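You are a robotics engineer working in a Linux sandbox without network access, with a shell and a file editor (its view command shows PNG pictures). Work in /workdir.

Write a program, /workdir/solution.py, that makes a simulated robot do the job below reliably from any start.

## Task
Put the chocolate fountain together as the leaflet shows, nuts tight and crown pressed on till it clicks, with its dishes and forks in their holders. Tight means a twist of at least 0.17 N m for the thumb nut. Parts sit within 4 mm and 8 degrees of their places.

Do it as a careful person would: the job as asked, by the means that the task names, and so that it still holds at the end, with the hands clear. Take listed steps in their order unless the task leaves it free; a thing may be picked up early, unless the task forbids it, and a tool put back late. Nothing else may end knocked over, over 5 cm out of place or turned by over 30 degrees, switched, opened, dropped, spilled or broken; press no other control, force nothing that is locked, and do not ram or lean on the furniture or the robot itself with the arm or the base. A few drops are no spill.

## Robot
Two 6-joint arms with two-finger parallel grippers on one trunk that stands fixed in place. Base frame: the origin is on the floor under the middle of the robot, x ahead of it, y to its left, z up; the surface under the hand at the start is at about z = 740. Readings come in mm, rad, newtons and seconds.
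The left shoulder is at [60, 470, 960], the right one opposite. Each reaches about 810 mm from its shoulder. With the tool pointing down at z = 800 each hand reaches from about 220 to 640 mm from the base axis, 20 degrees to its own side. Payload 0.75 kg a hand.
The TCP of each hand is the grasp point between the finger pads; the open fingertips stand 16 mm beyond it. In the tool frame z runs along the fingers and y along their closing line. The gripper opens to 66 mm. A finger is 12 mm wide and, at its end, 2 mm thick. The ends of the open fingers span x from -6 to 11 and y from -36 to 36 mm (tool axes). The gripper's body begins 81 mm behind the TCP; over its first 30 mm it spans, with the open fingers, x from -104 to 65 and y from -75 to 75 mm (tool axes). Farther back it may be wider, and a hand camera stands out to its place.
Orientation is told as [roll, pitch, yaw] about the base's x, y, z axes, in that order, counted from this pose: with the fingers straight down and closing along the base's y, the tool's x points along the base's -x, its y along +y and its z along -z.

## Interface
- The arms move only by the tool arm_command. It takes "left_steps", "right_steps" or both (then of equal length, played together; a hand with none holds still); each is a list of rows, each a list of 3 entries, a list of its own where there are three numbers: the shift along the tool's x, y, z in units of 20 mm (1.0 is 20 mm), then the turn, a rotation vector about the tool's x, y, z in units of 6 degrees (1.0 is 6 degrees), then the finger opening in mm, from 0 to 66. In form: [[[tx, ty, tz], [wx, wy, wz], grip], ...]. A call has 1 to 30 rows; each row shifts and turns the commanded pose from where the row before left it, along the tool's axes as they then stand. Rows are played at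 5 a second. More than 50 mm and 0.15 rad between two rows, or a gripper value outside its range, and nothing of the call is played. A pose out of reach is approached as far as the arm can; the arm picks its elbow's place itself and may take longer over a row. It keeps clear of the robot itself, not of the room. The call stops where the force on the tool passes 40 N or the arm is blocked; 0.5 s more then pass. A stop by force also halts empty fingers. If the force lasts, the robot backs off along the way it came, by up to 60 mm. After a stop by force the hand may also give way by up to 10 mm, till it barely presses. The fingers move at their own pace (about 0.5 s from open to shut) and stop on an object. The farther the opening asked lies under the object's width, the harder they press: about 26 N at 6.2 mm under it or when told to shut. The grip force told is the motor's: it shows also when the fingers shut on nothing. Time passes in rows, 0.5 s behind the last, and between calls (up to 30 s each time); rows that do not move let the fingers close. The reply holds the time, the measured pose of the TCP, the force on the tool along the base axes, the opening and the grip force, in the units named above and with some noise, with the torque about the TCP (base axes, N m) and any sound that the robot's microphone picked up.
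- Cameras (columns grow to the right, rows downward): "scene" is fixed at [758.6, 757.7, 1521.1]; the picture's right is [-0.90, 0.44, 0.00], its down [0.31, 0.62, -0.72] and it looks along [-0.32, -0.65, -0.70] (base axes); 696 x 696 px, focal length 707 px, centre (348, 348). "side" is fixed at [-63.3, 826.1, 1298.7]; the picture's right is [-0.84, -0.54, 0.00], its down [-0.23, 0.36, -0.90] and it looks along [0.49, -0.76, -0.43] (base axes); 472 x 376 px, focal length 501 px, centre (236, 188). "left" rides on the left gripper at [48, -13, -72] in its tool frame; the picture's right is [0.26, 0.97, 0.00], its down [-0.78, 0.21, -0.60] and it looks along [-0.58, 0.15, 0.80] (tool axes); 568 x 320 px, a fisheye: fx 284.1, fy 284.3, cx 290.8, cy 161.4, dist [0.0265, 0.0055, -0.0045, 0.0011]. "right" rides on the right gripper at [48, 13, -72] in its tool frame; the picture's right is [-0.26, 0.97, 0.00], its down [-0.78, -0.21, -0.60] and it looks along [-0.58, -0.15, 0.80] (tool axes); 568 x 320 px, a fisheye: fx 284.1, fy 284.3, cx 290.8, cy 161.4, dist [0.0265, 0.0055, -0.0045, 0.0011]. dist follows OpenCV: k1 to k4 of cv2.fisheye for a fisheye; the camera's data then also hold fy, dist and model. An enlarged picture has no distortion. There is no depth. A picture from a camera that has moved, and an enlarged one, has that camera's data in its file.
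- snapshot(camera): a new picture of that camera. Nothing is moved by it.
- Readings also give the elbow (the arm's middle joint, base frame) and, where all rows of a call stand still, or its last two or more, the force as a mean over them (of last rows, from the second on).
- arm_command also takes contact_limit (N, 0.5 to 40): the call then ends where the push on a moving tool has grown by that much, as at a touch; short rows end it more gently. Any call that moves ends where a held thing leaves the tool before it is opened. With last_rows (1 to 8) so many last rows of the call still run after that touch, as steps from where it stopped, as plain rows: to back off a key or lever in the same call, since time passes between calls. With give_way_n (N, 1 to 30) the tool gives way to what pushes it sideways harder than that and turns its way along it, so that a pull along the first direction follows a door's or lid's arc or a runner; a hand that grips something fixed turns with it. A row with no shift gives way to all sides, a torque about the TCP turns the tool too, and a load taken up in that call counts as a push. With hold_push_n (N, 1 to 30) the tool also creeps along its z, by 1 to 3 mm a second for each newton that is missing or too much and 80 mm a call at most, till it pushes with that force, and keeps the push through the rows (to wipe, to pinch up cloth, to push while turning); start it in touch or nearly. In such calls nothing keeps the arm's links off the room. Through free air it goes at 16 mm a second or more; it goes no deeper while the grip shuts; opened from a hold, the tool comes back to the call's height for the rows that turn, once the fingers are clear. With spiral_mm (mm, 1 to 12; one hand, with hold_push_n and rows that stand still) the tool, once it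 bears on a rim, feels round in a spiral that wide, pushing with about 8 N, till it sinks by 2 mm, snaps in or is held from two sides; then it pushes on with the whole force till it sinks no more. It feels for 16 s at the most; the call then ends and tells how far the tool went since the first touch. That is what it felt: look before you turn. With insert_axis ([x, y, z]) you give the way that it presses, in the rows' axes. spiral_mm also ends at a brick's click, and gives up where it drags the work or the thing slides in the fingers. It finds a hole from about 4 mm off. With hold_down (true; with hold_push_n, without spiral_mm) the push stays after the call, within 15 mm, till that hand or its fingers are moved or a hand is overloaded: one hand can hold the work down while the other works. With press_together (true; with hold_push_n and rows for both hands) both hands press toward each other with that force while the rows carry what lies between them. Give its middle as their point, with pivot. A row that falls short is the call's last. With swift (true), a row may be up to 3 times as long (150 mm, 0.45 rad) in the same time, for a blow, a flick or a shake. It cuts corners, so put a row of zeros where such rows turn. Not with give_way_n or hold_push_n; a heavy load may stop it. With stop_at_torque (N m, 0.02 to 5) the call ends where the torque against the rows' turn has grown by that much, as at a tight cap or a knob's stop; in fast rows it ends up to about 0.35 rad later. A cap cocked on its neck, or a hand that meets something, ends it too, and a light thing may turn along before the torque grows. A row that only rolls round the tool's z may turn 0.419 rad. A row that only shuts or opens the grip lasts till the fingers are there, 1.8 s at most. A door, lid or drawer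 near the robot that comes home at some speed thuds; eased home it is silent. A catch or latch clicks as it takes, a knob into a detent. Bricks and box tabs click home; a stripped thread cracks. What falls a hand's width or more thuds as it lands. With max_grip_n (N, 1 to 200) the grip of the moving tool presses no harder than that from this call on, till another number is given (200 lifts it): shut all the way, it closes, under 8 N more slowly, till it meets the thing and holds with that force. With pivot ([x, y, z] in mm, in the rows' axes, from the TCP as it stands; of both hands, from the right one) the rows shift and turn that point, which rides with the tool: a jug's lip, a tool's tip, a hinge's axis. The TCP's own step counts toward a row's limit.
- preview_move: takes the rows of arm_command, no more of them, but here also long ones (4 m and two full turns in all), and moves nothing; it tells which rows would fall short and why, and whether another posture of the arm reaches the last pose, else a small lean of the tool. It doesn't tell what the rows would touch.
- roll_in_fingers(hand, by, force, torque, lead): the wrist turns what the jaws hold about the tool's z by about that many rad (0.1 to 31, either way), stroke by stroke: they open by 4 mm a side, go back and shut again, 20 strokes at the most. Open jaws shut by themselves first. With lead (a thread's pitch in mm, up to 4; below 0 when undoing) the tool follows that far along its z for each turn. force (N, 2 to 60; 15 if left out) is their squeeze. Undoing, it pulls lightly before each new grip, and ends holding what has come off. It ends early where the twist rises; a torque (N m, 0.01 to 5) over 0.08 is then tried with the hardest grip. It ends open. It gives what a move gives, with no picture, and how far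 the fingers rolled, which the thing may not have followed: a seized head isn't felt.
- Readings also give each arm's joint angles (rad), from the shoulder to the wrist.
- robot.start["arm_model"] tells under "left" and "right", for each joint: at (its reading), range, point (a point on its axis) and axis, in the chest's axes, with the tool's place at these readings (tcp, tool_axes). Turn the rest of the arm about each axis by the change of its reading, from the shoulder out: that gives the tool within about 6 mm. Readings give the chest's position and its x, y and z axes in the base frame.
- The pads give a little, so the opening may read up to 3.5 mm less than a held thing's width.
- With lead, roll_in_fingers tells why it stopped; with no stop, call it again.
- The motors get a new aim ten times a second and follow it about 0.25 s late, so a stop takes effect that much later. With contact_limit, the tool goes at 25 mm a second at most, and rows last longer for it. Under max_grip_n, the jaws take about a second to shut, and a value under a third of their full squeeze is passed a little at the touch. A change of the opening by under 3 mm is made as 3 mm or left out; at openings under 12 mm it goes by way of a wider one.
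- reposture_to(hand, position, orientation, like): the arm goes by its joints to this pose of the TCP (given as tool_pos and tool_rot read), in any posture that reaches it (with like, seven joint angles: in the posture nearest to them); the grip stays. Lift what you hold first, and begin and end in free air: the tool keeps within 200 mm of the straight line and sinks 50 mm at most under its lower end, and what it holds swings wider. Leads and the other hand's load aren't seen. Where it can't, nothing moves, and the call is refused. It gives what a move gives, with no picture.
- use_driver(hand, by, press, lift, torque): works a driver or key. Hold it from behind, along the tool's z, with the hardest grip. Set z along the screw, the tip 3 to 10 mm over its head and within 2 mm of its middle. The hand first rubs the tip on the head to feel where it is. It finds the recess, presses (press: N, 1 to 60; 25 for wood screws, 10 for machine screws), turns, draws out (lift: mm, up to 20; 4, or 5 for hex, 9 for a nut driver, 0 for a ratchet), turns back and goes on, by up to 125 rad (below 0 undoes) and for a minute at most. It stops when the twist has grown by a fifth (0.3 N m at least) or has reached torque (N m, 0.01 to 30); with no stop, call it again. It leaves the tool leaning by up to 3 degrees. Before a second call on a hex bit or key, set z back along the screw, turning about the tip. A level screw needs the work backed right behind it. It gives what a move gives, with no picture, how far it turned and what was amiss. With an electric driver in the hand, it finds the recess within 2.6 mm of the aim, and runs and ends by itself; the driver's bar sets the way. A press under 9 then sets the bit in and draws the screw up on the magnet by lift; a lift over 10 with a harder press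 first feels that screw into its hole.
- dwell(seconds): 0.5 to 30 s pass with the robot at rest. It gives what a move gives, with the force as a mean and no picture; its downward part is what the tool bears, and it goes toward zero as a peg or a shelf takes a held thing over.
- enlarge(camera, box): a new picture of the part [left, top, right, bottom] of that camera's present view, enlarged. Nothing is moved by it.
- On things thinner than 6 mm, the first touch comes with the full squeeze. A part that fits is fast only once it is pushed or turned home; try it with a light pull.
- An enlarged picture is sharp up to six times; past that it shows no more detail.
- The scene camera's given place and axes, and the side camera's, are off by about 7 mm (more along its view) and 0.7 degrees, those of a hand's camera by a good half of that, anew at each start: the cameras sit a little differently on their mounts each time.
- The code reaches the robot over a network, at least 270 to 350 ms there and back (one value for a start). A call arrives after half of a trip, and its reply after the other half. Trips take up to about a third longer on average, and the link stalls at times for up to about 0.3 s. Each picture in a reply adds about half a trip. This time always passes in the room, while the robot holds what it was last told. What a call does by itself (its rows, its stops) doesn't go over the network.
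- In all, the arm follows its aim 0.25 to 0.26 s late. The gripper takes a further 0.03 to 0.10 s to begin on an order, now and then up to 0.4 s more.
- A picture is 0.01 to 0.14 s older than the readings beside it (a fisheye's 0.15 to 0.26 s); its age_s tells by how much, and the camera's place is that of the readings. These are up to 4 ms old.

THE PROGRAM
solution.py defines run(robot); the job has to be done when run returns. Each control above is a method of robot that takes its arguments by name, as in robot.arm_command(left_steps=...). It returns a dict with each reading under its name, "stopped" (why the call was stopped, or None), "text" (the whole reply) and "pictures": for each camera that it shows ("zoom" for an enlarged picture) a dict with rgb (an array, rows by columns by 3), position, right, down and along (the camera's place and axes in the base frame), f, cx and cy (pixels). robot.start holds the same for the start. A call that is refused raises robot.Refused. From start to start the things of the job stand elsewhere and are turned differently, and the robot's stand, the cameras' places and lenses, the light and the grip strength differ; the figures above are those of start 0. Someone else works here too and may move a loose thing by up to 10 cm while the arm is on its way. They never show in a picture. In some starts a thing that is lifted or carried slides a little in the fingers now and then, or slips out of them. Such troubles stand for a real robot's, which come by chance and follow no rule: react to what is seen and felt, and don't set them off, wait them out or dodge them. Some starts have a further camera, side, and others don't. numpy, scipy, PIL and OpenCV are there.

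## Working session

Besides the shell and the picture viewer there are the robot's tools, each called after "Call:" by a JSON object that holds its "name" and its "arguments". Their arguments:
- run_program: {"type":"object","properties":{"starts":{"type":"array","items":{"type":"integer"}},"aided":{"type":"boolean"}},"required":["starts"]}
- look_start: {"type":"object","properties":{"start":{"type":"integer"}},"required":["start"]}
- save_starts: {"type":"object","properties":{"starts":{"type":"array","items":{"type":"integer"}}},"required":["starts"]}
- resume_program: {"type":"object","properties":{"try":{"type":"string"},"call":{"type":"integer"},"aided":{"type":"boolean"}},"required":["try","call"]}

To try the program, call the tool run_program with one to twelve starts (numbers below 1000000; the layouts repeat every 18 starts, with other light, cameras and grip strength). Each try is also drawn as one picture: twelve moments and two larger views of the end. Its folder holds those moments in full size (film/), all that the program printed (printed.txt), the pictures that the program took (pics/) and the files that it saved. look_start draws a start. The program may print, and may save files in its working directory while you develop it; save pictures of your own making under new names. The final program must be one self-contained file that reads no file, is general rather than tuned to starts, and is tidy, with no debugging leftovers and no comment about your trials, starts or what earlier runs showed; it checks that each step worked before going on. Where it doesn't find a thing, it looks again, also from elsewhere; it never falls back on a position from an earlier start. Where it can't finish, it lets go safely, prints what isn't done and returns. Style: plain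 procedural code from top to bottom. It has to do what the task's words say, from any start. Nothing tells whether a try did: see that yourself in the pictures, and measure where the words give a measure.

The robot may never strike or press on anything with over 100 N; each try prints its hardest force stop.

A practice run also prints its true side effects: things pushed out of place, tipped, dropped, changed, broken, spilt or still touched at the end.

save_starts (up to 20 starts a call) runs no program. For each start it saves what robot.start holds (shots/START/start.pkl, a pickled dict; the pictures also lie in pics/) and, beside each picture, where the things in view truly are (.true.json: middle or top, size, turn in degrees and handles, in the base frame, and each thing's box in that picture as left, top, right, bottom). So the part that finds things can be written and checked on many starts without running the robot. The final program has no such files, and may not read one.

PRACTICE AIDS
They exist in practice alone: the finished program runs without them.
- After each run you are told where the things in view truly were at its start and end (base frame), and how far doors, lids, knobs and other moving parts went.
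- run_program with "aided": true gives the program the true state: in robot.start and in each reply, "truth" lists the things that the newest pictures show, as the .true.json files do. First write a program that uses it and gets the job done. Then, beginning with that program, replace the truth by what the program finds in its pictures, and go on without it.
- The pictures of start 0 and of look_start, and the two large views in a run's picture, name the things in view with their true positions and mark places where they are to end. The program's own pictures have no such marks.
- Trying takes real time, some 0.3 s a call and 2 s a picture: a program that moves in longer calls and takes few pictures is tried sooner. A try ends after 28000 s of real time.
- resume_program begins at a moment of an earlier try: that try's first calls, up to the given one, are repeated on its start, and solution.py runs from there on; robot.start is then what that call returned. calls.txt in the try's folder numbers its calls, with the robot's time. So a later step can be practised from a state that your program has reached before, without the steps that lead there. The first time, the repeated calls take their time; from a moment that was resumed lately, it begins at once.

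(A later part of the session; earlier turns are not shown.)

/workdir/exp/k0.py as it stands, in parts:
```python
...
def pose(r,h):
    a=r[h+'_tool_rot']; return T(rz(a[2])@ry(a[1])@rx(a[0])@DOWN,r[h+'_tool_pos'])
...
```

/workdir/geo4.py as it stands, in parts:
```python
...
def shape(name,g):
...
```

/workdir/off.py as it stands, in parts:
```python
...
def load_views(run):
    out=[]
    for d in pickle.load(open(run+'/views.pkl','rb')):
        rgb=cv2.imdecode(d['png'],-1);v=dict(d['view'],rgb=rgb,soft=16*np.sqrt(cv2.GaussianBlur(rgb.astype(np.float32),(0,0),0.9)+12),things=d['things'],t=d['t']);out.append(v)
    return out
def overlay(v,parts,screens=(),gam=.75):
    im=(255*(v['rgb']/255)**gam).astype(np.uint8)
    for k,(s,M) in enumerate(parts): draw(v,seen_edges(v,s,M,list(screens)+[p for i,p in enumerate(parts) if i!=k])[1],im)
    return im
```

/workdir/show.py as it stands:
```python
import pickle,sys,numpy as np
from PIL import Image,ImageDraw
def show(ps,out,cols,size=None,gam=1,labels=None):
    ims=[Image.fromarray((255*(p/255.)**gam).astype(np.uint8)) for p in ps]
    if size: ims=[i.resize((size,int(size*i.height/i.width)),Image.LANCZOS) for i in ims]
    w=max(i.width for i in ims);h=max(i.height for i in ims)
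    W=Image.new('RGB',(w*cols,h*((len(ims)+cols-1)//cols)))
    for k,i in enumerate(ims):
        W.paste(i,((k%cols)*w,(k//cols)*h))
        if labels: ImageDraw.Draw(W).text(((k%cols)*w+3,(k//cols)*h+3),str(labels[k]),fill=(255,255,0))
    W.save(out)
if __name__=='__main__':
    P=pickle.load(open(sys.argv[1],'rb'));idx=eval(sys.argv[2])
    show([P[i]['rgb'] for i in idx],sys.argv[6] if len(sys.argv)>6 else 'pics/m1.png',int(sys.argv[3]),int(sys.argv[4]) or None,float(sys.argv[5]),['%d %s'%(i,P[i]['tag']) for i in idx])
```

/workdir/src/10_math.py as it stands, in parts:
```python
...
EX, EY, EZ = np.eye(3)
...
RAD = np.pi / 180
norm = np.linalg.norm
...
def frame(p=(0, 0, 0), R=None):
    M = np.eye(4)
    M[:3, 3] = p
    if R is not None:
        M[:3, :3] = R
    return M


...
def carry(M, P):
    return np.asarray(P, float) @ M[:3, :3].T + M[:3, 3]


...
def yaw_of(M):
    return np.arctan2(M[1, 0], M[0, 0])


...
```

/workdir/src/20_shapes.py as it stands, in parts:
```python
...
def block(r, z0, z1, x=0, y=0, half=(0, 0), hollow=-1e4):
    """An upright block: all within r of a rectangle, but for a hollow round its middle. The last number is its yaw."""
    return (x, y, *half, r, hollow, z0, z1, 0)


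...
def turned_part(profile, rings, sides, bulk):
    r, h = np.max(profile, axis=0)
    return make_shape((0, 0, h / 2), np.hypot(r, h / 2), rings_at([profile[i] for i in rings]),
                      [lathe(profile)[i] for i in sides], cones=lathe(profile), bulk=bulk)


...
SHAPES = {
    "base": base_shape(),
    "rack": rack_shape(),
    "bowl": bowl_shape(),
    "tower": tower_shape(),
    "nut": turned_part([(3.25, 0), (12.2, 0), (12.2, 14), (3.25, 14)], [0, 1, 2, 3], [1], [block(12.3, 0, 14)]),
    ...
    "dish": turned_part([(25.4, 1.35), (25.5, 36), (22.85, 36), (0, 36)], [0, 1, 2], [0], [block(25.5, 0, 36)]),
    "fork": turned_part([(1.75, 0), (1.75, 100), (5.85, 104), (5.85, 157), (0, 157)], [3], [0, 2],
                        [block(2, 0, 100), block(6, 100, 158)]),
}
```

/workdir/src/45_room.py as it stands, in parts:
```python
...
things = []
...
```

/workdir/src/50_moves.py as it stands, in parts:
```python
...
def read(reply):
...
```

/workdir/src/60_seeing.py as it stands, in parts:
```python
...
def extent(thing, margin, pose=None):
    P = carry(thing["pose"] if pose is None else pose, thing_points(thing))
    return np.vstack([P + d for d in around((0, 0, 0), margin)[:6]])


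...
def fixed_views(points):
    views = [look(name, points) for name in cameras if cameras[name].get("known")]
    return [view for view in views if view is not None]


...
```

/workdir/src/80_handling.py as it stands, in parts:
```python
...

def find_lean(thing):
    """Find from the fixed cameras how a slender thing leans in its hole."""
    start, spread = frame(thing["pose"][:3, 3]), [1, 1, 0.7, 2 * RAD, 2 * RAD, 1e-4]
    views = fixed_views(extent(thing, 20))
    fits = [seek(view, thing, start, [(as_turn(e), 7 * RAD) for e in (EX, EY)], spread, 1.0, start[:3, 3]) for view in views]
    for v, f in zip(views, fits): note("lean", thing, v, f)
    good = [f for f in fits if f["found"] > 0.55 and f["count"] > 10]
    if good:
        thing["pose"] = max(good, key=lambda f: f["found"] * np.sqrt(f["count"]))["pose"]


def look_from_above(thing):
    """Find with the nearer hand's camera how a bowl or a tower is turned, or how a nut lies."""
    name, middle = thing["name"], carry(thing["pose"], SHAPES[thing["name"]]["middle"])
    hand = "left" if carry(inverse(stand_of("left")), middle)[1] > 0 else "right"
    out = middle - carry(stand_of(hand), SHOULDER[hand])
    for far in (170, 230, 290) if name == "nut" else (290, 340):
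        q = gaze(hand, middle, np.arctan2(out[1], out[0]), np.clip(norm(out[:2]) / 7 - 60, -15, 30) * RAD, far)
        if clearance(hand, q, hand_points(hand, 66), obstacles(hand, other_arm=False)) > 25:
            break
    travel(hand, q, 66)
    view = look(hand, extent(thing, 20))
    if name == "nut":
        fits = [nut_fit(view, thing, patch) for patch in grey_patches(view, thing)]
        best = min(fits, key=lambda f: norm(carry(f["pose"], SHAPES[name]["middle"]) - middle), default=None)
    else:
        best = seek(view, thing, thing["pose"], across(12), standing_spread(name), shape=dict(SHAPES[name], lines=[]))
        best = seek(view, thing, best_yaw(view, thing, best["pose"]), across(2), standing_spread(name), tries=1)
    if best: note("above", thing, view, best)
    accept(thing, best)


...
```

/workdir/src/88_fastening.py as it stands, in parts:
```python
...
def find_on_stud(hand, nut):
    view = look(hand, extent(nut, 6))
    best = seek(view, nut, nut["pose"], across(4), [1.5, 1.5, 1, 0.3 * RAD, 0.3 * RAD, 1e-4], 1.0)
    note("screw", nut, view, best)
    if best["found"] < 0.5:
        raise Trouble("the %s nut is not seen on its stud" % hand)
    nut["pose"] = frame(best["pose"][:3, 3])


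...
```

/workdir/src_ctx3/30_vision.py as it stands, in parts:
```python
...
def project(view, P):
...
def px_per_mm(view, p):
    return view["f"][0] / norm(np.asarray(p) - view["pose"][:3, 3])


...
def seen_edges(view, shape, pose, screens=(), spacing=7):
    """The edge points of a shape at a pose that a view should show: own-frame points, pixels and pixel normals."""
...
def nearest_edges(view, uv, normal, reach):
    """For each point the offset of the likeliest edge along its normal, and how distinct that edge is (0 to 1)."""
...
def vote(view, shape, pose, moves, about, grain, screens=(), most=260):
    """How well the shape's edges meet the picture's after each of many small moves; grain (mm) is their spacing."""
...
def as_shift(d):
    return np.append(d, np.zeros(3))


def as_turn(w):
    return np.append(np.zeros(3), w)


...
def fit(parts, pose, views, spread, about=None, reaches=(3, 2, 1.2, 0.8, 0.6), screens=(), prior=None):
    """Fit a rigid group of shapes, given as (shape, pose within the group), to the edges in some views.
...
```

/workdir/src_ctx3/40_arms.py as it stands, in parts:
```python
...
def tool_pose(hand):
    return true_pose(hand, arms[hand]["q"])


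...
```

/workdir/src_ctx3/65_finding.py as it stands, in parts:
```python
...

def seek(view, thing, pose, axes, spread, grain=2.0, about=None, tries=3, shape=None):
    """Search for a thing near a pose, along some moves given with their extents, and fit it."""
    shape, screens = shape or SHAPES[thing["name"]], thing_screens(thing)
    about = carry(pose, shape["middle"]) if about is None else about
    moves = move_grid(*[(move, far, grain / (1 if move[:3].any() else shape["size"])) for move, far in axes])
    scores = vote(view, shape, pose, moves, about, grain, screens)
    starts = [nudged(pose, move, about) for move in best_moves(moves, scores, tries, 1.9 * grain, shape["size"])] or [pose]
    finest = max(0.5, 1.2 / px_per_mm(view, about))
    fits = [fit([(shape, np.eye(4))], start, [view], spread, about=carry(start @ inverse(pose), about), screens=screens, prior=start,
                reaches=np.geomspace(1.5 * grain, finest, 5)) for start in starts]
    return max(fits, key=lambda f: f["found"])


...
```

View /workdir/pics/m2.png

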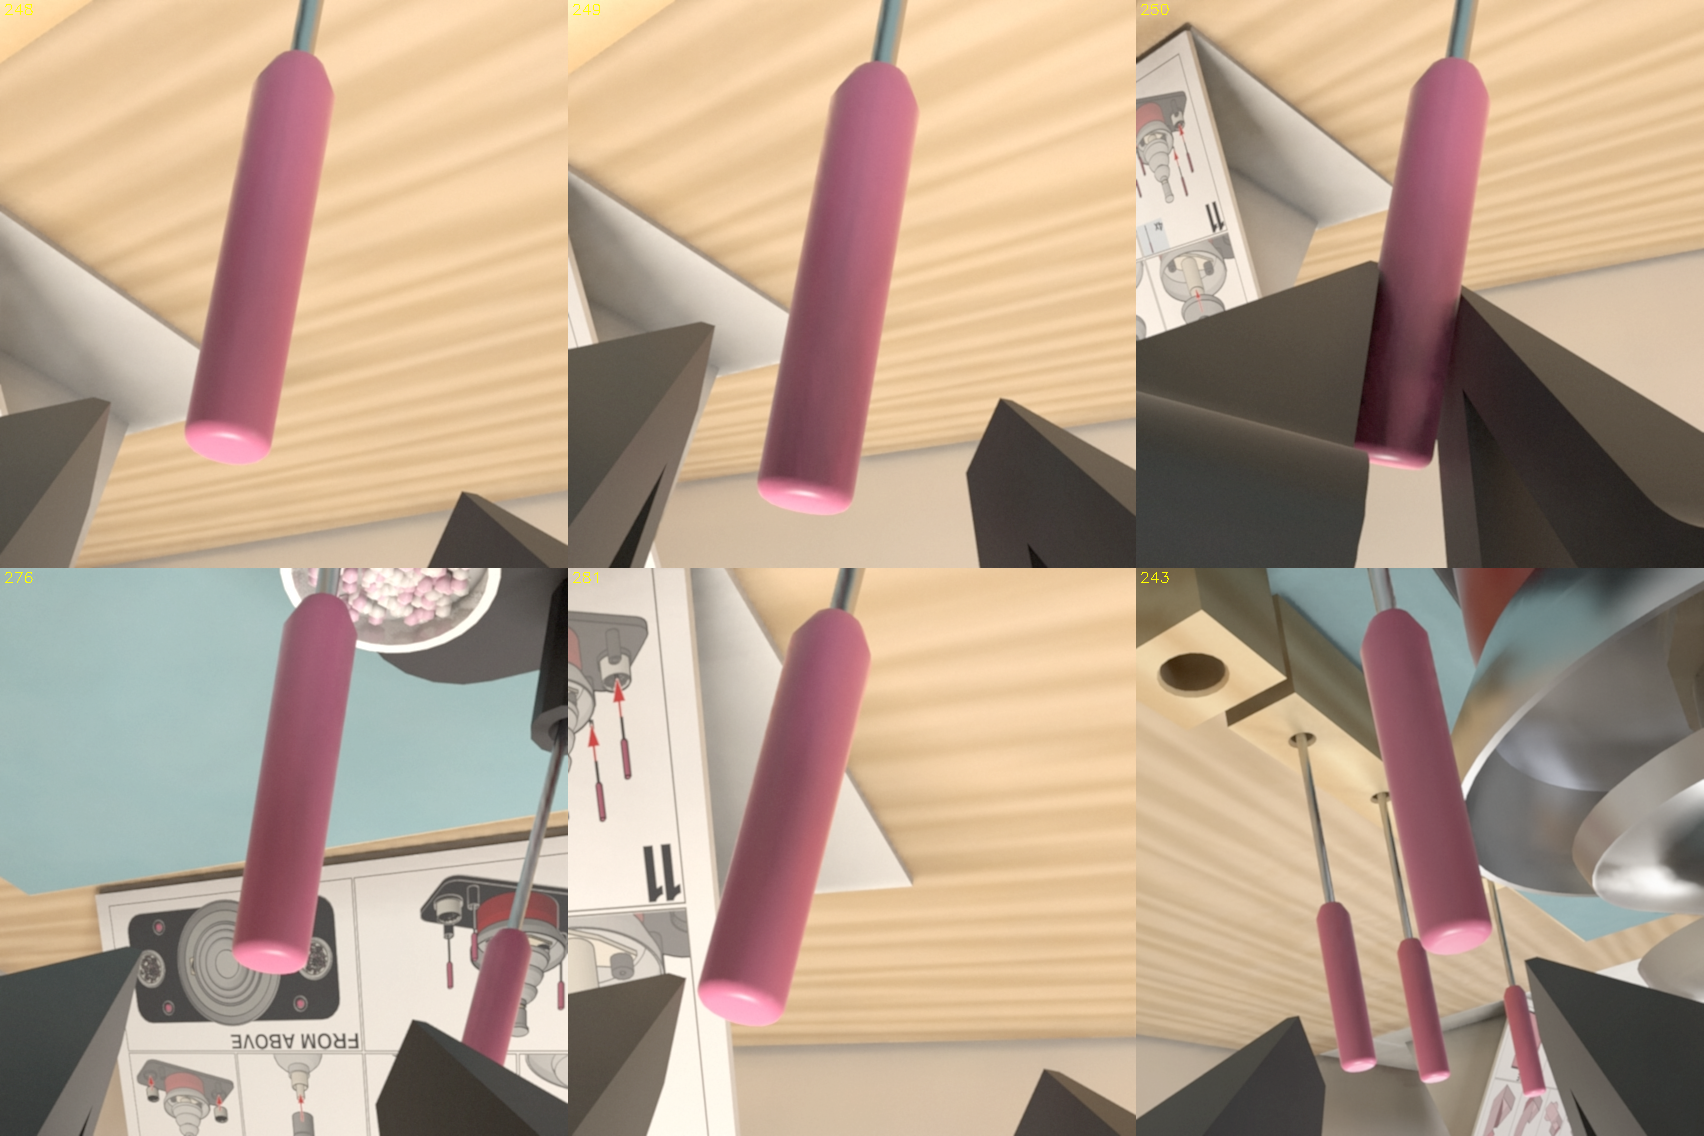

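```bash
cd /workdir && cat geo0.py | head -30; cat > t17.py <<'E'
exec(open('off.py').read())
V=load_views('runs/033_start0')
def mk(za,ra,zb,r,zt,rt):
    prof=[(1.75,24),(1.75,za),(ra,za),(r,zb),(r,zt-1),(rt,zt),(0,zt)]
    return turned_part(prof,[2,4],[0,2,3],[block(2,0,100),block(6,100,158)])
S=mk(100,3.6,106,5.95,158,5)
ims=[]
for i in (248,249,276,281,243,192):
    v=V[i];F=[p for n,p in v['things'] if n=='fork']
    c=np.array(v['rgb'].shape[1::-1])/2
    p=min(F,key=lambda p:norm(project(v,carry(p,(0,0,130)))-c))
    t={'name':'fork'}
    b=seek(v,t,p,[(as_turn(e),5*RAD) for e in(EX,EY)],[3,3,3,2*RAD,2*RAD,1e-4],1.0,p[:3,3],shape=S)
    print(i,b['found'],b['count'],b['pose'][:3,3],b['pose'][:2,2]/RAD)
    im=overlay(v,[(S,b['pose'])]); ims.append(cv2.resize(im,(568,568*im.shape[0]//im.shape[1])))
ims=[np.pad(im,((0,568-len(im)),(0,0),(0,0))) for im in ims]
cv2.imwrite('pics/m2.png',np.vstack([np.hstack(ims[:3]),np.hstack(ims[3:6])])[...,::-1])
E
python3 t17.py
```

```text
import pickle,json,glob,time,sys
for f in sorted(glob.glob('src/*.py')): exec(compile(open(f).read(),f,'exec'))
from show import show
np.set_printoptions(suppress=True,linewidth=200,precision=2)
shp=make_shape
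def truth(s):
    allt={}
    for f in glob.glob(f'shots/{s}/pics/*.true.json'):
        for x in json.load(open(f))['things']: allt[(x['name'],tuple(x['centre']))]=x
    return list(allt.values())
def draw(v,uvs,im=None,col=(0,255,0)):
    im=v['rgb'].copy() if im is None else im
    for p in uvs:
        if abs(p[0])<5000 and abs(p[1])<5000: cv2.circle(im,(int(round(p[0]*16)),int(round(p[1]*16))),12,col,-1,cv2.LINE_AA,4)
    return im
def rpose(r,h):
    a=r[h+'_tool_rot'];return frame(r[h+'_tool_pos'],turn(EZ*a[2])@turn(EY*a[1])@turn(EX*a[0])@DOWN)
248 0.8130830032166593 101 [147.31 189.78  -0.91] [-1.2  -5.12]
249 0.8535352227051477 103 [146.37 190.1   -0.52] [-1.21 -4.84]
276 0.8810794738354961 94 [ -65.33 -124.76   11.38] [ 4.01 -0.32]
281 0.7665643844656163 101 [150.33  70.33  -0.63] [-1.25 -4.94]
243 0.8409591908857227 96 [  64.62 -124.96   11.24] [-2.46 -3.07]
192 0.8926912479453999 75 [148.58 129.91  -1.06] [ 1.19 -1.17]
```

View /workdir/pics/m2.png

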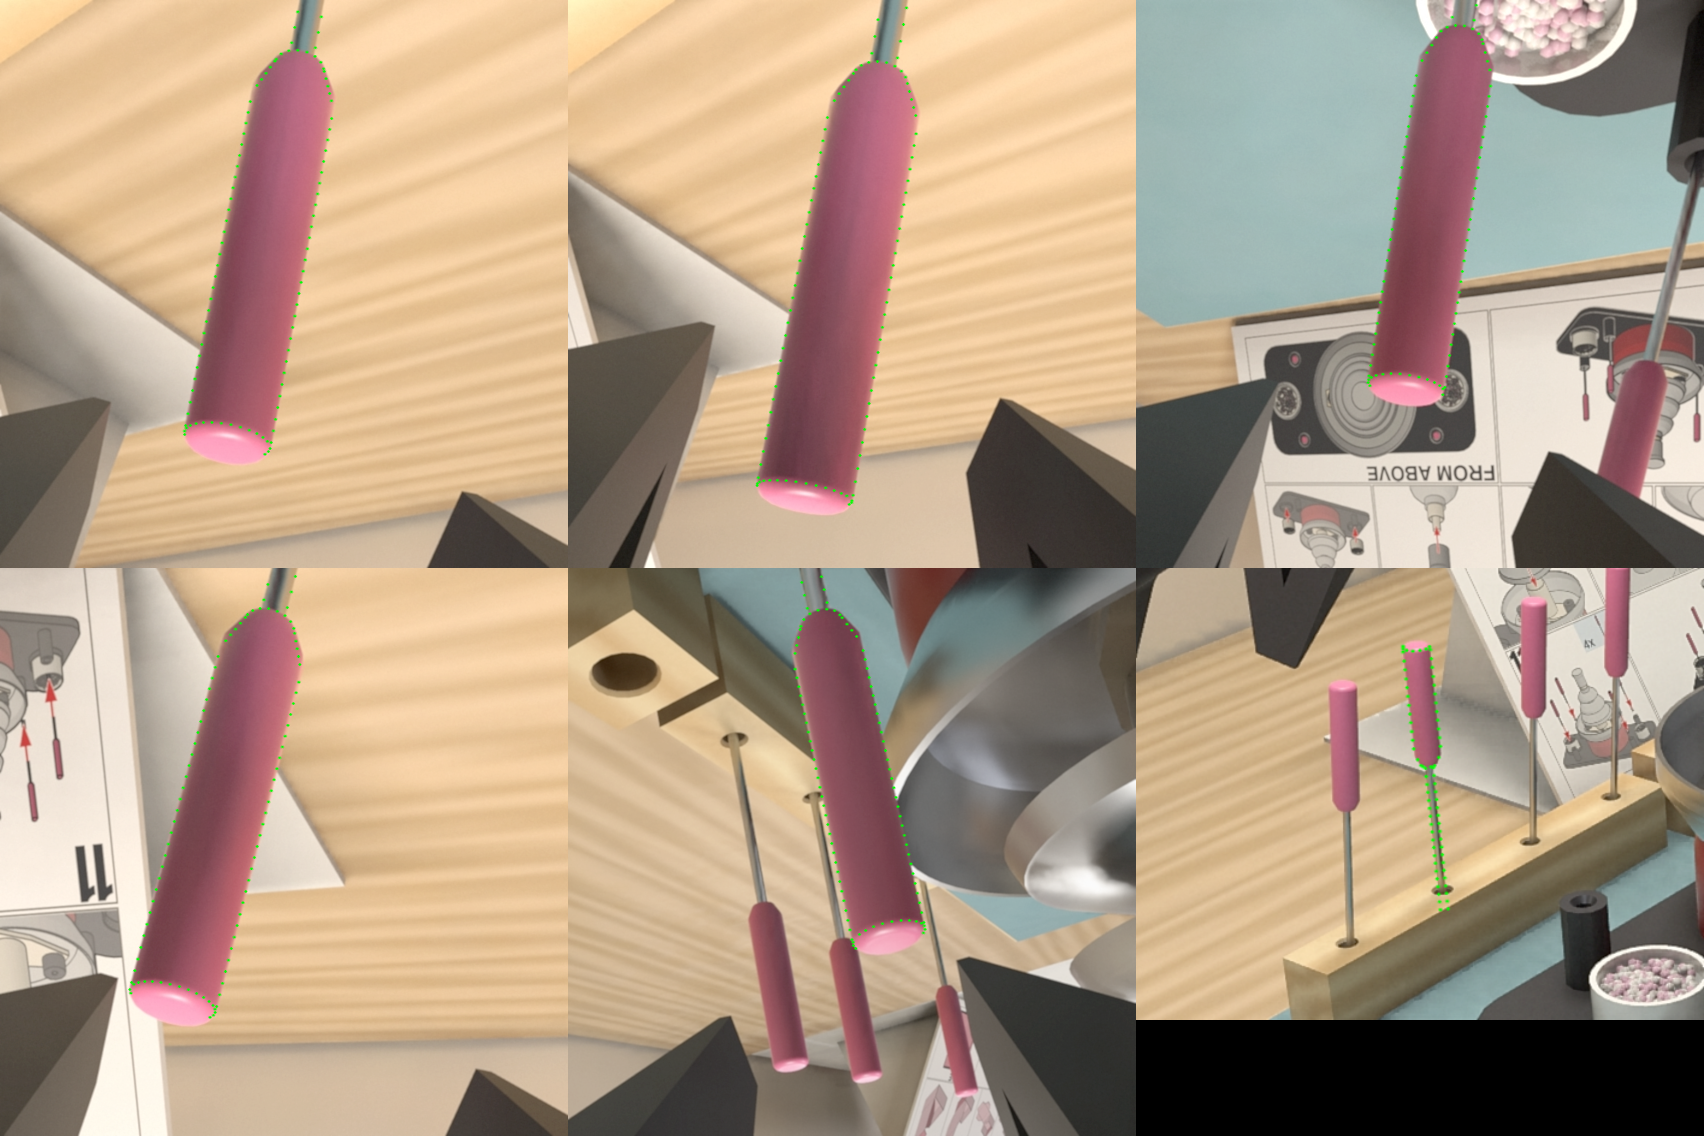

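```bash
cd /workdir && cat > t17.py <<'E'
exec(open('off.py').read())
V=load_views('runs/033_start0')
def mk(za,ra,zb,r,zt,rt,rs):
    prof=[(rs,24),(rs,za),(ra,za),(r,zb),(r,zt-1),(rt,zt),(0,zt)]
    return turned_part(prof,[2,5],[0,2,3],[block(2,0,100),block(6,100,158)])
P=np.array([100,3.6,106,5.95,157.4,5.5,1.75]);poses={}
S=mk(*P)
for i in (248,249,276,281,243,193,194,221,222):
    v=V[i];F=[p for n,p in v['things'] if n=='fork']
    c=np.array(v['rgb'].shape[1::-1])/2
    p=min(F,key=lambda p:norm(project(v,carry(p,(0,0,130)))-c))
    poses[i]=seek(v,{'name':'fork'},p,[(as_turn(e),5*RAD) for e in(EX,EY)],[3,3,3,2*RAD,2*RAD,1e-4],1.0,p[:3,3],shape=S)['pose']
def score(P):
    S=mk(*P);o=[]
    for i,p in poses.items():
        v=V[i];b=fit([(S,np.eye(4))],p,[v],[3,3,3,.05,.05,1e-4],reaches=(1,.6,.4))
        Q,uv,n,w=seen_edges(v,S,b['pose']);off,d=nearest_edges(v,uv,n,4)
        o.append(np.mean(d/(1+(off/.8)**2)))
    return np.mean(o)
best=score(P)
for it in range(2):
  for k,st in ((0,.4),(1,.2),(2,.5),(5,.2),(6,.1)):
    for sg in (1,-1):
        while True:
            Q=P.copy();Q[k]+=sg*st;s=score(Q)
            if s>best:best,P=s,Q
            else:break
  print(P,best)
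S=mk(*P)
for i in (191,192,246,247,279,280,219,220):
    v=V[i];F=[(n,p) for n,p in v['things'] if n=='fork'];c=np.array(v['rgb'].shape[1::-1])/2
    p=min([p for n,p in F],key=lambda p:norm(project(v,carry(p,(0,0,80)))-c))
    things[:]=[{'name':n,'pose':q} for n,q in v['things'] if q is not p]
    b=seek(v,{'name':'fork'},frame(p[:3,3]),[(as_turn(e),7*RAD) for e in(EX,EY)],[1,1,3,2*RAD,2*RAD,1e-4],1.0,p[:3,3],shape=S,tries=6)
    print(i,b['found'],b['count'],b['pose'][:3,3],b['pose'][:2,2]/RAD)
E
python3 t17.py
```

```text
[ 99.2    3.8  103.5    5.95 157.4    4.9    1.75] 0.7393356702220042
[ 99.2    3.8  103.5    5.95 157.4    4.9    1.75] 0.7393356702220042
191 0.7973508314868895 139 [148.82 130.72  -0.34] [-0.05 -1.05]
192 0.9231084489402185 70 [148.55 130.05  -0.52] [ 1.54 -1.55]
246 0.8612578203712321 141 [147.98 190.64  -0.45] [-2.13 -5.08]
247 0.9067275744986103 72 [147.84 190.88   0.2 ] [-1.07 -5.41]
279 0.8521473070469431 137 [150.94  70.66  -0.3 ] [-2.14 -5.03]
280 0.8307896960833892 70 [150.78  70.81   1.27] [-2.1  -4.47]
219 0.9843417425586736 29 [ -63.56 -124.82   13.03] [ 1.15 -2.65]
220 0.915341804005788 71 [ -62.7  -125.35   13.4 ] [ 0.28 -1.16]
```

```bash
cd /workdir && python3 - <<'E'
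import re
def sub(f,a,b,n=1):
    s=open(f).read(); assert s.count(a)>=1,(f,a); 
    if n==1: assert s.count(a)==1,(f,a,s.count(a))
    open(f,'w').write(s.replace(a,b))
sub('src/20_shapes.py','''    "fork": turned_part([(1.75, 0), (1.75, 100), (5.85, 104), (5.85, 157), (0, 157)], [3], [0, 2],
                        [block(2, 0, 100), block(6, 100, 158)]),''','''    "fork": turned_part([(1.75, 24), (1.75, 99.6), (3.8, 99.6), (5.95, 104), (5.95, 156.7), (5, 157.8), (0, 157.8)], [2, 5], [0, 2, 3],
                        [block(2.5, 0, 100), block(6, 100, 158)]),''')
f='src/65_finding.py'
sub(f,'''def seek(view, thing, pose, axes, spread, grain=2.0, about=None, tries=3, shape=None):
    """Search for a thing near a pose, along some moves given with their extents, and fit it."""''','''def seek(views, thing, pose, axes, spread, grain=2.0, about=None, tries=3, shape=None):
    """Search some views for a thing near a pose, along some moves given with their extents, and fit it."""''')
sub(f,'scores = vote(view, shape, pose, moves, about, grain, screens)\n    starts','scores = sum(vote(view, shape, pose, moves, about, grain, screens) for view in views)\n    starts')
sub(f,'finest = max(0.5, 1.2 / px_per_mm(view, about))','finest = max([0.5] + [1.2 / px_per_mm(view, about) for view in views])')
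sub(f,'start, [view], spread, about=carry','start, views, spread, about=carry')
for f in ('src/65_finding.py','src/80_handling.py','src/88_fastening.py'):
    s=open(f).read(); s=s.replace('seek(view, ','seek([view], '); open(f,'w').write(s)
f='src/80_handling.py'
s=open(f).read();a=s.index('def find_lean');b=s.index('def look_from_above')
s=s[:a]+'''def lean_fit(views, thing, start, far):
    """The best fit of a slender thing that leans in its hole by up to far (degrees) from a pose."""
    leans = [(as_turn(e), far * RAD) for e in (EX, EY)]
    return seek(views, thing, start, leans, [1.5, 1.5, 1, 2 * RAD, 2 * RAD, 1e-4], 1.0, carry(start, EZ * 18), 6)


def find_lean(thing):
    """Find from the fixed cameras how a slender thing leans in its hole."""
    start = frame(carry(thing["pose"], EZ * 18) - EZ * 18)
    views = fixed_views(extent(thing, 25, start))
    best = lean_fit(views, thing, start, 8)
    for v in views: note("lean", thing, v, best)
    if best["found"] > 0.6 and best["count"] > 15:
        thing["pose"] = best["pose"]


'''+s[b:]
open(f,'w').write(s)
sub(f,'''        best = seek([view], thing, thing["pose"], [(as_shift(tool_pose(hand)[:3, 1]), doubt)], [1, 1, 1.5, 0.7 * RAD, 0.7 * RAD, 1e-4], 1.0)
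''','''        best = lean_fit([view], thing, thing["pose"], 0.6 * doubt)
''')
E
cat > t18.py <<'E'
exec(open('off.py').read())
V=load_views('runs/033_start0')
def note(*a):pass
def setup(v,name='fork',z=80):
    c=np.array(v['rgb'].shape[1::-1])/2
    p=min([p for n,p in v['things'] if n==name],key=lambda p:norm(project(v,carry(p,(0,0,z)))-c))
    things[:]=[{'name':n,'pose':q} for n,q in v['things'] if q is not p]
    t={'name':name,'pose':p};things.append(t);return t
def pr(tag,b):print(tag,'%.2f'%b['found'],b['count'],b['pose'][:3,3],b['pose'][:2,2]/RAD,'top',carry(b['pose'],(0,0,140)))
for ids in ((191,192),(191,),(246,247),(246,),(279,280),(279,),(219,220),(219,),(274,275),(274,),(241,242),(241,)):
    t=setup(V[ids[0]]);t0=time.time()
    pr(ids,lean_fit([V[i] for i in ids],t,frame(t['pose'][:3,3]),8))
for i,far in ((193,7),(194,2.4),(221,7),(222,2.4),(248,7),(249,2.4),(281,7),(276,8),(243,8)):
    t=setup(V[i],z=130);pr(i,lean_fit([V[i]],t,t['pose'],far))
for i,v in enumerate(V):
    if 800<v['t']<1250: print(i,v['name'],int(v['t']),end='|')
E
python3 t18.py; grep -n "auger" runs/033_start0/printed.txt | cut -c1-150 | head -20
```

```text
(191, 192) 0.87 213 [148.66 129.71   0.14] [ 0.1  -0.07] top [148.91 129.54 140.14]
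(191,) 0.80 141 [148.72 130.15   0.2 ] [ 0.1  -0.12] top [148.97 129.86 140.2 ]
(246, 247) 0.90 213 [148.   190.8    0.27] [-2.02 -4.57] top [143.06 179.64 139.73]
(246,) 0.84 142 [148.31 192.33   0.1 ] [-2.22 -5.57] top [142.88 178.73 139.33]
(279, 280) 0.87 212 [150.96  70.97   0.36] [-2.06 -4.62] top [145.92  59.67 139.82]
(279,) 0.82 139 [151.2   72.33   0.1 ] [-2.21 -5.47] top [145.81  58.98 139.35]
(219, 220) 0.92 100 [ -63.59 -123.97   12.29] [ 1.24 -2.74] top [ -60.56 -130.65  152.1 ]
(219,) 0.97 30 [ -63.59 -123.93   12.32] [ 1.12 -3.13] top [ -60.86 -131.58  152.08]
(274, 275) 0.92 79 [ -64.41 -125.89   12.29] [3.31 0.4 ] top [ -56.33 -124.91  152.05]
(274,) 0.98 13 [ -64.45 -125.36   12.32] [ 2.84 -1.43] top [ -57.5  -128.86  152.1 ]
(241, 242) 0.86 139 [  65.09 -123.48   11.9 ] [-2.46 -3.63] top [  59.08 -132.35  151.49]
(241,) 0.82 125 [  65.11 -123.31   12.03] [-2.46 -3.68] top [  59.09 -132.31  151.61]
193 0.87 102 [148.31 128.89  -0.36] [0.82 0.03] top [150.32 128.96 139.62]
194 0.92 106 [147.42 128.41   0.27] [1.03 0.2 ] top [149.93 128.9  140.25]
221 0.89 104 [ -63.02 -124.63   11.2 ] [ 0.7  -2.45] top [ -61.32 -130.61  151.06]
222 0.90 109 [ -62.39 -124.75   11.36] [ 0.29 -2.16] top [ -61.69 -130.04  151.26]
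248 0.88 101 [146.86 190.18  -0.33] [-0.94 -5.38] top [144.57 177.03 139.04]
249 0.89 107 [146.44 189.99   0.08] [-1.27 -4.8 ] top [143.34 178.26 139.55]
281 0.81 102 [149.75  70.74  -0.15] [-0.85 -5.24] top [147.68  57.95 139.25]
276 0.90 95 [ -65.5  -124.65   11.85] [ 4.17 -0.42] top [ -55.3  -125.68  151.47]
243 0.85 99 [  65.43 -122.83   11.79] [-2.88 -4.16] top [  58.39 -132.99  151.25]
34 right 800|35 right 843|36 right 870|37 right 898|38 right 926|39 right 953|40 right 981|41 right 1008|42 right 1035|43 right 1063|44 right 1078|45 right 1092|46 right 1107|47 right 1121|48 scene 1132|49 side 1132|50 scene 1132|51 side 1132|52 scene 1132|53 side 1132|54 scene 1132|55 side 1132|56 scene 1132|57 side 1132|58 right 1148|59 right 1151|60 right 1164|61 right 1171|62 scene 1171|63 side 1171|64 right 1171|65 scene 1176|66 side 1176|67 right 1176|68 right 1203|69 scene 1203|70 side 1203|71 right 1203|72 scene 1209|73 side 1209|74 right 1209|75 scene 1225|76 side 1225|77 right 1225|78 scene 1232|79 side 1232|80 right 1232|81 scene 1244|82 side 1244|127:[1133] PLAN auger right direct 4.6 [153.66 -49.18   0.  ] [-0.45  0.9  75.5 ]
128:[1133] lean auger scene o47 0.70 n89 [153.37 -49.2    0.07] lean [-0.   -0.19] yaw -0.00
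129:[1133] lean auger side o48 0.81 n60 [152.91 -49.74  -0.11] lean [ 0.33 -0.65] yaw 0.00
130:[1149] close auger right o49 0.67 n89 [153.27 -49.2    0.53] lean [ 0.11 -0.02] yaw -0.00
131:[1152] close auger right o50 0.75 n104 [154.45 -49.88   0.71] lean [-0.21  0.16] yaw -0.00
133:[1164] held auger right o51 0.74 n94 [162.85 -37.15  52.37] lean [-3.3  -4.51] yaw -0.00
134:[1172] held auger right o52 0.73 n90 [ -5.01  -1.49 255.6 ] lean [1.48 0.36] yaw -30.36
135:[1172] measure auger scene o53 0.25 n79 [ -6.1   -1.07 255.44] lean [2.01 0.48] yaw -30.37
136:[1172] measure auger side o54 0.35 n44 [ -5.64  -2.22 257.06] lean [2.53 0.45] yaw -30.38
138:[1172] MEASURED auger [ -4.52  -2.33 180.21] [1.79 0.42] True
139:[1176] measure auger scene o56 0.26 n80 [  1.23   1.08 246.89] lean [-0.31  0.15] yaw -30.05
140:[1176] measure auger side o57 0.35 n46 [  0.45   1.36 247.68] lean [-0.11 -0.68] yaw -30.05
142:[1176] MEASURED auger [  0.75   0.43 171.67] [ 0.13 -0.13] True
148:[1204] held auger right o59 0.69 n87 [-10.54  -4.87 257.87] lean [3.29 1.51] yaw -30.41
149:[1204] measure auger scene o60 0.31 n82 [-10.77  -4.79 257.66] lean [3.26 2.1 ] yaw -30.39
150:[1204] measure auger side o61 0.52 n43 [-11.97  -5.9  257.54] lean [4.22 2.42] yaw -30.43
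152:[1204] MEASURED auger [-11.33  -6.44 182.18] [4.26 1.95] True
153:[1209] measure auger scene o63 0.29 n82 [ -0.26   1.32 247.04] lean [-0.3   0.34] yaw -30.36
154:[1209] measure auger side o64 0.47 n46 [ -0.64   1.67 247.38] lean [ 0.76 -0.14] yaw -30.36
156:[1209] MEASURED auger [ -0.51   0.83 171.56] [ 0.02 -0.46] True
```

```bash
cd /workdir && sed -n 127,175p runs/033_start0/printed.txt | grep -v "measure auger" | cut -c1-150; python3 - <<'E'
exec(open('off.py').read())
V=load_views('runs/033_start0')
ims=[]
for i in (65,66,67,56,57,60):
    v=V[i];p=[p for n,p in v['things'] if n=='auger'][0]
    im=overlay(v,[(SHAPES['auger'],p)]); im=cv2.resize(im,(568,568*im.shape[0]//im.shape[1]))
    ims.append(np.pad(im,((0,568-len(im)),(0,0),(0,0))))
cv2.imwrite('pics/m2.png',np.vstack([np.hstack(ims[:3]),np.hstack(ims[3:6])])[...,::-1])
E
```

```text
[1133] PLAN auger right direct 4.6 [153.66 -49.18   0.  ] [-0.45  0.9  75.5 ]
[1133] lean auger scene o47 0.70 n89 [153.37 -49.2    0.07] lean [-0.   -0.19] yaw -0.00
[1133] lean auger side o48 0.81 n60 [152.91 -49.74  -0.11] lean [ 0.33 -0.65] yaw 0.00
[1149] close auger right o49 0.67 n89 [153.27 -49.2    0.53] lean [ 0.11 -0.02] yaw -0.00
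[1152] close auger right o50 0.75 n104 [154.45 -49.88   0.71] lean [-0.21  0.16] yaw -0.00
[1161] miss [ 0.38  0.8  -0.42] width 11.2
[1164] held auger right o51 0.74 n94 [162.85 -37.15  52.37] lean [-3.3  -4.51] yaw -0.00
[1172] held auger right o52 0.73 n90 [ -5.01  -1.49 255.6 ] lean [1.48 0.36] yaw -30.36
[1172]   scene fails right 0.0 0
[1172] MEASURED auger [ -4.52  -2.33 180.21] [1.79 0.42] True
[1176]   scene fails right 0.0 0
[1176] MEASURED auger [  0.75   0.43 171.67] [ 0.13 -0.13] True
[1182] peck aim [0. 0.] hover [ -0.46  -0.94 168.34] got [  1.39   1.18 167.63] [3.6 5.2 5.2]
[1186] peck aim [0. 0.] hover [ -0.54   0.88 171.28] got [  0.67   1.84 167.51] [2.7 4.3 4.8]
[1193] peck aim [ 0.   -0.15] hover [  0.37   0.27 167.87] got [  1.05   1.29 167.51] [4.3 6.2 6.8]
[1198] peck aim [-0.15 -0.15] hover [  0.56  -0.11 169.47] got [  0.31   0.49 167.59] [-2.1 -4.6  1.1]
[1202] peck aim [-0.15 -0.3 ] hover [ -0.22  -0.28 168.65] got [  0.06  -0.15 167.39] [-2.7 -4.6 -0.7]
[1204] held auger right o59 0.69 n87 [-10.54  -4.87 257.87] lean [3.29 1.51] yaw -30.41
[1204]   scene fails right 0.0 0
[1204] MEASURED auger [-11.33  -6.44 182.18] [4.26 1.95] True
[1209]   scene fails right 0.0 0
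[1209] MEASURED auger [ -0.51   0.83 171.56] [ 0.02 -0.46] True
[1215] peck aim [0. 0.] hover [ -0.22   0.92 168.43] got [ -0.81  -2.28 157.36] [-1.4 -3.1 -2.2]
[1226] MEASURED auger [0.91 0.73 0.77] [-0.43 -0.14] True
[1233] MEASURED auger [0.71 0.04 0.53] [-0.28  0.31] True
[1233] CHECKPOINT 04p call 622
[1244] CHECKPOINT 04 call 625
[1244] BASE 0.79 788 [-0. -0. -0.] lean [-0.  0.] yaw 0.00
[1244] PLAN large tier right direct 3.5 [  79.8  -260.3     0.03] [ -0.42   0.82 117.  ]
[1254] close large tier right o72 0.78 n253 [  79.67 -261.33    0.01] lean [-0.17 -0.11] yaw 1.43
[1257] close large tier right o73 0.80 n224 [  79.37 -261.74    0.13] lean [-0.19 -0.11] yaw 1.43
[1266] miss [-0.06 -0.23  0.68] width 44.4
[1270] held large tier right o74 0.74 n176 [  77.1  -263.33   45.33] lean [0.3  0.16] yaw 1.49
[1279] held large tier right o75 0.72 n177 [ -1.03  -2.87 267.63] lean [0.34 1.05] yaw 90.19
[1279] MEASURED large tier [  0.15  -3.12 151.03] [0.39 0.82] True
[1286] MEASURED large tier [ 0.78 -0.63 39.78] [-0.    0.23] True
[1296] peck aim [0. 0.] hover [-0.85 -0.31 36.99] got [-0.21  0.81 31.8 ] [-3.1 -2.1 -1. ]
[1299] MEASURED large tier [-0.03  0.09  0.01] [-0.43  0.  ] True
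[1306] MEASURED large tier [-0.39  0.13 -0.11] [-0.09  0.06] True
[1306] CHECKPOINT 05p call 661
[1316] CHECKPOINT 05 call 663
```

View /workdir/pics/m2.png

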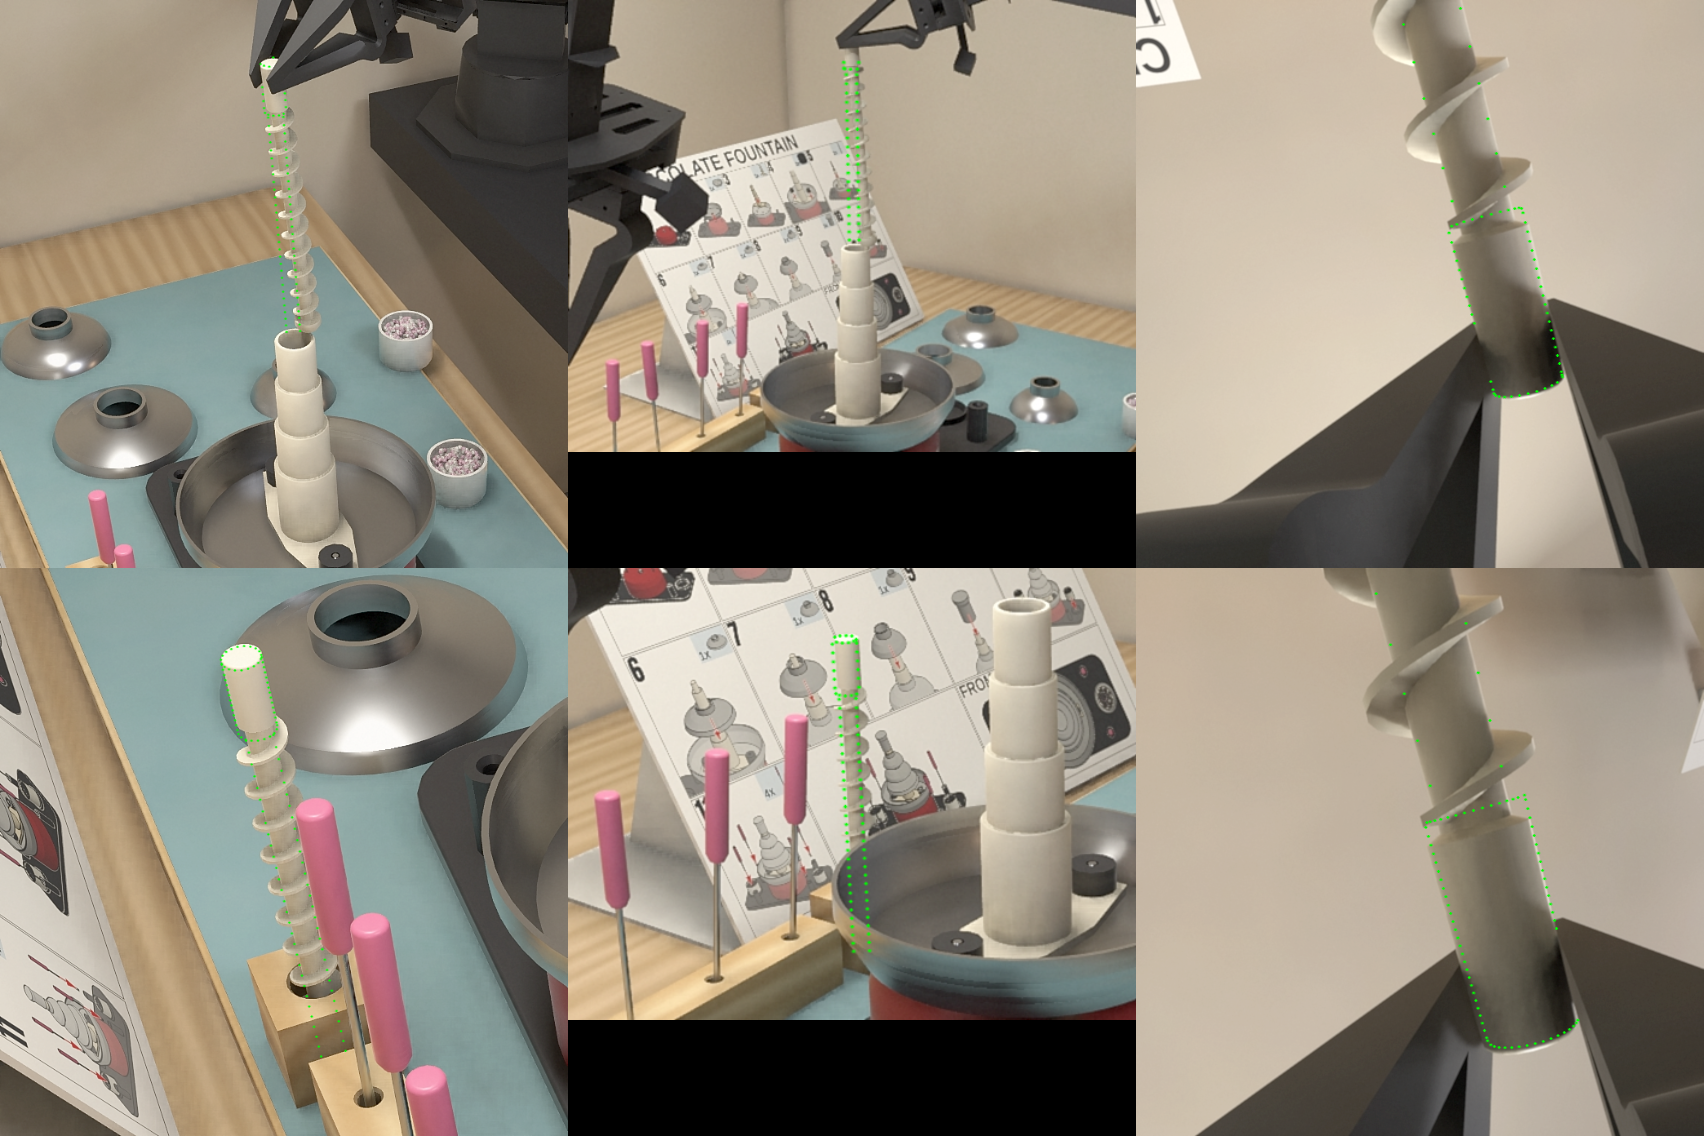

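```bash
cd /workdir && cat > t19.py <<'E'
exec(open('off.py').read())
V=load_views('runs/033_start0')
def mk(zh,pitch,ph,r,th,hand=1,z0=8,z1=157,rh=6.35,rs=4.45,zt=185.6):
    S=turned_part([(rs,0),(rs,zh-1.3),(rh,zh),(rh,zt),(0,zt)],[2,3],[0,2],[block(9,0,150),block(6.5,0,186)])
    z=np.arange(z1,z0,-pitch/12);a=hand*(z-z1)/pitch*2*np.pi+ph
    L=[]
    for dz in (0,-th):
        P=np.column_stack([r*np.cos(a),r*np.sin(a),z+dz]);L+=list(zip(P,P[1:]))
    return dict(S,lines=np.array(L))
p=frame((153.3,-49.3,0))
if __name__=='__main__':
  res=[]
  for hand in (1,-1):
    for pitch in np.arange(13,19,.5):
        for ph in np.arange(12)*np.pi/6:
            S=mk(158,pitch,ph,9,1.5,hand);S=dict(S,rings=S['rings'][:0],sides=S['sides'][:0])
            res.append((sum(vote(V[i],S,p,np.zeros((1,6)),p[:3,3],.7,[(SHAPES[n],M) for n,M in V[i]['things'] if n!='auger'])[0] for i in (56,57,58)),hand,pitch,ph))
  res.sort(reverse=True);print(np.array(res[:8]))
  _,hand,pitch,ph=res[0];S=mk(158,pitch,ph,9,1.5,hand);ims=[]
  for i in (56,58,59):
    v=V[i];sc=[(SHAPES[n],M) for n,M in v['things'] if n!='auger']
    b=fit([(S,np.eye(4))],p,[v],[2,2,1,.01,.01,.05],screens=sc);print(b['found'],b['pose'][:3,3],b['pose'][:2,2]/RAD,yaw_of(b['pose']))
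    im=overlay(v,[(S,b['pose'])],sc);ims.append(cv2.resize(im,(696,696)))
  cv2.imwrite('pics/m2.png',np.hstack(ims)[...,::-1])
E
python3 t19.py
```

```text
[[ 1.52  1.   14.5   4.71]
 [ 1.36  1.   14.5   4.19]
 [ 1.31  1.   14.    4.71]
 [ 1.28  1.   14.    5.24]
 [ 1.27  1.   15.    4.19]
 [ 1.2   1.   15.    3.67]
 [ 1.18  1.   15.    4.71]
 [ 1.14  1.   15.5   4.19]]
0.6430179673192603 [153.49 -48.86   0.11] [-0.03 -0.24] -0.0005954912874169033
0.6407898847222365 [152.87 -50.29   0.28] [-0.01 -0.11] 0.007675122012654947
0.6624897812103065 [153.15 -50.7    0.08] [-0.19 -0.17] 0.011908548280877458
```

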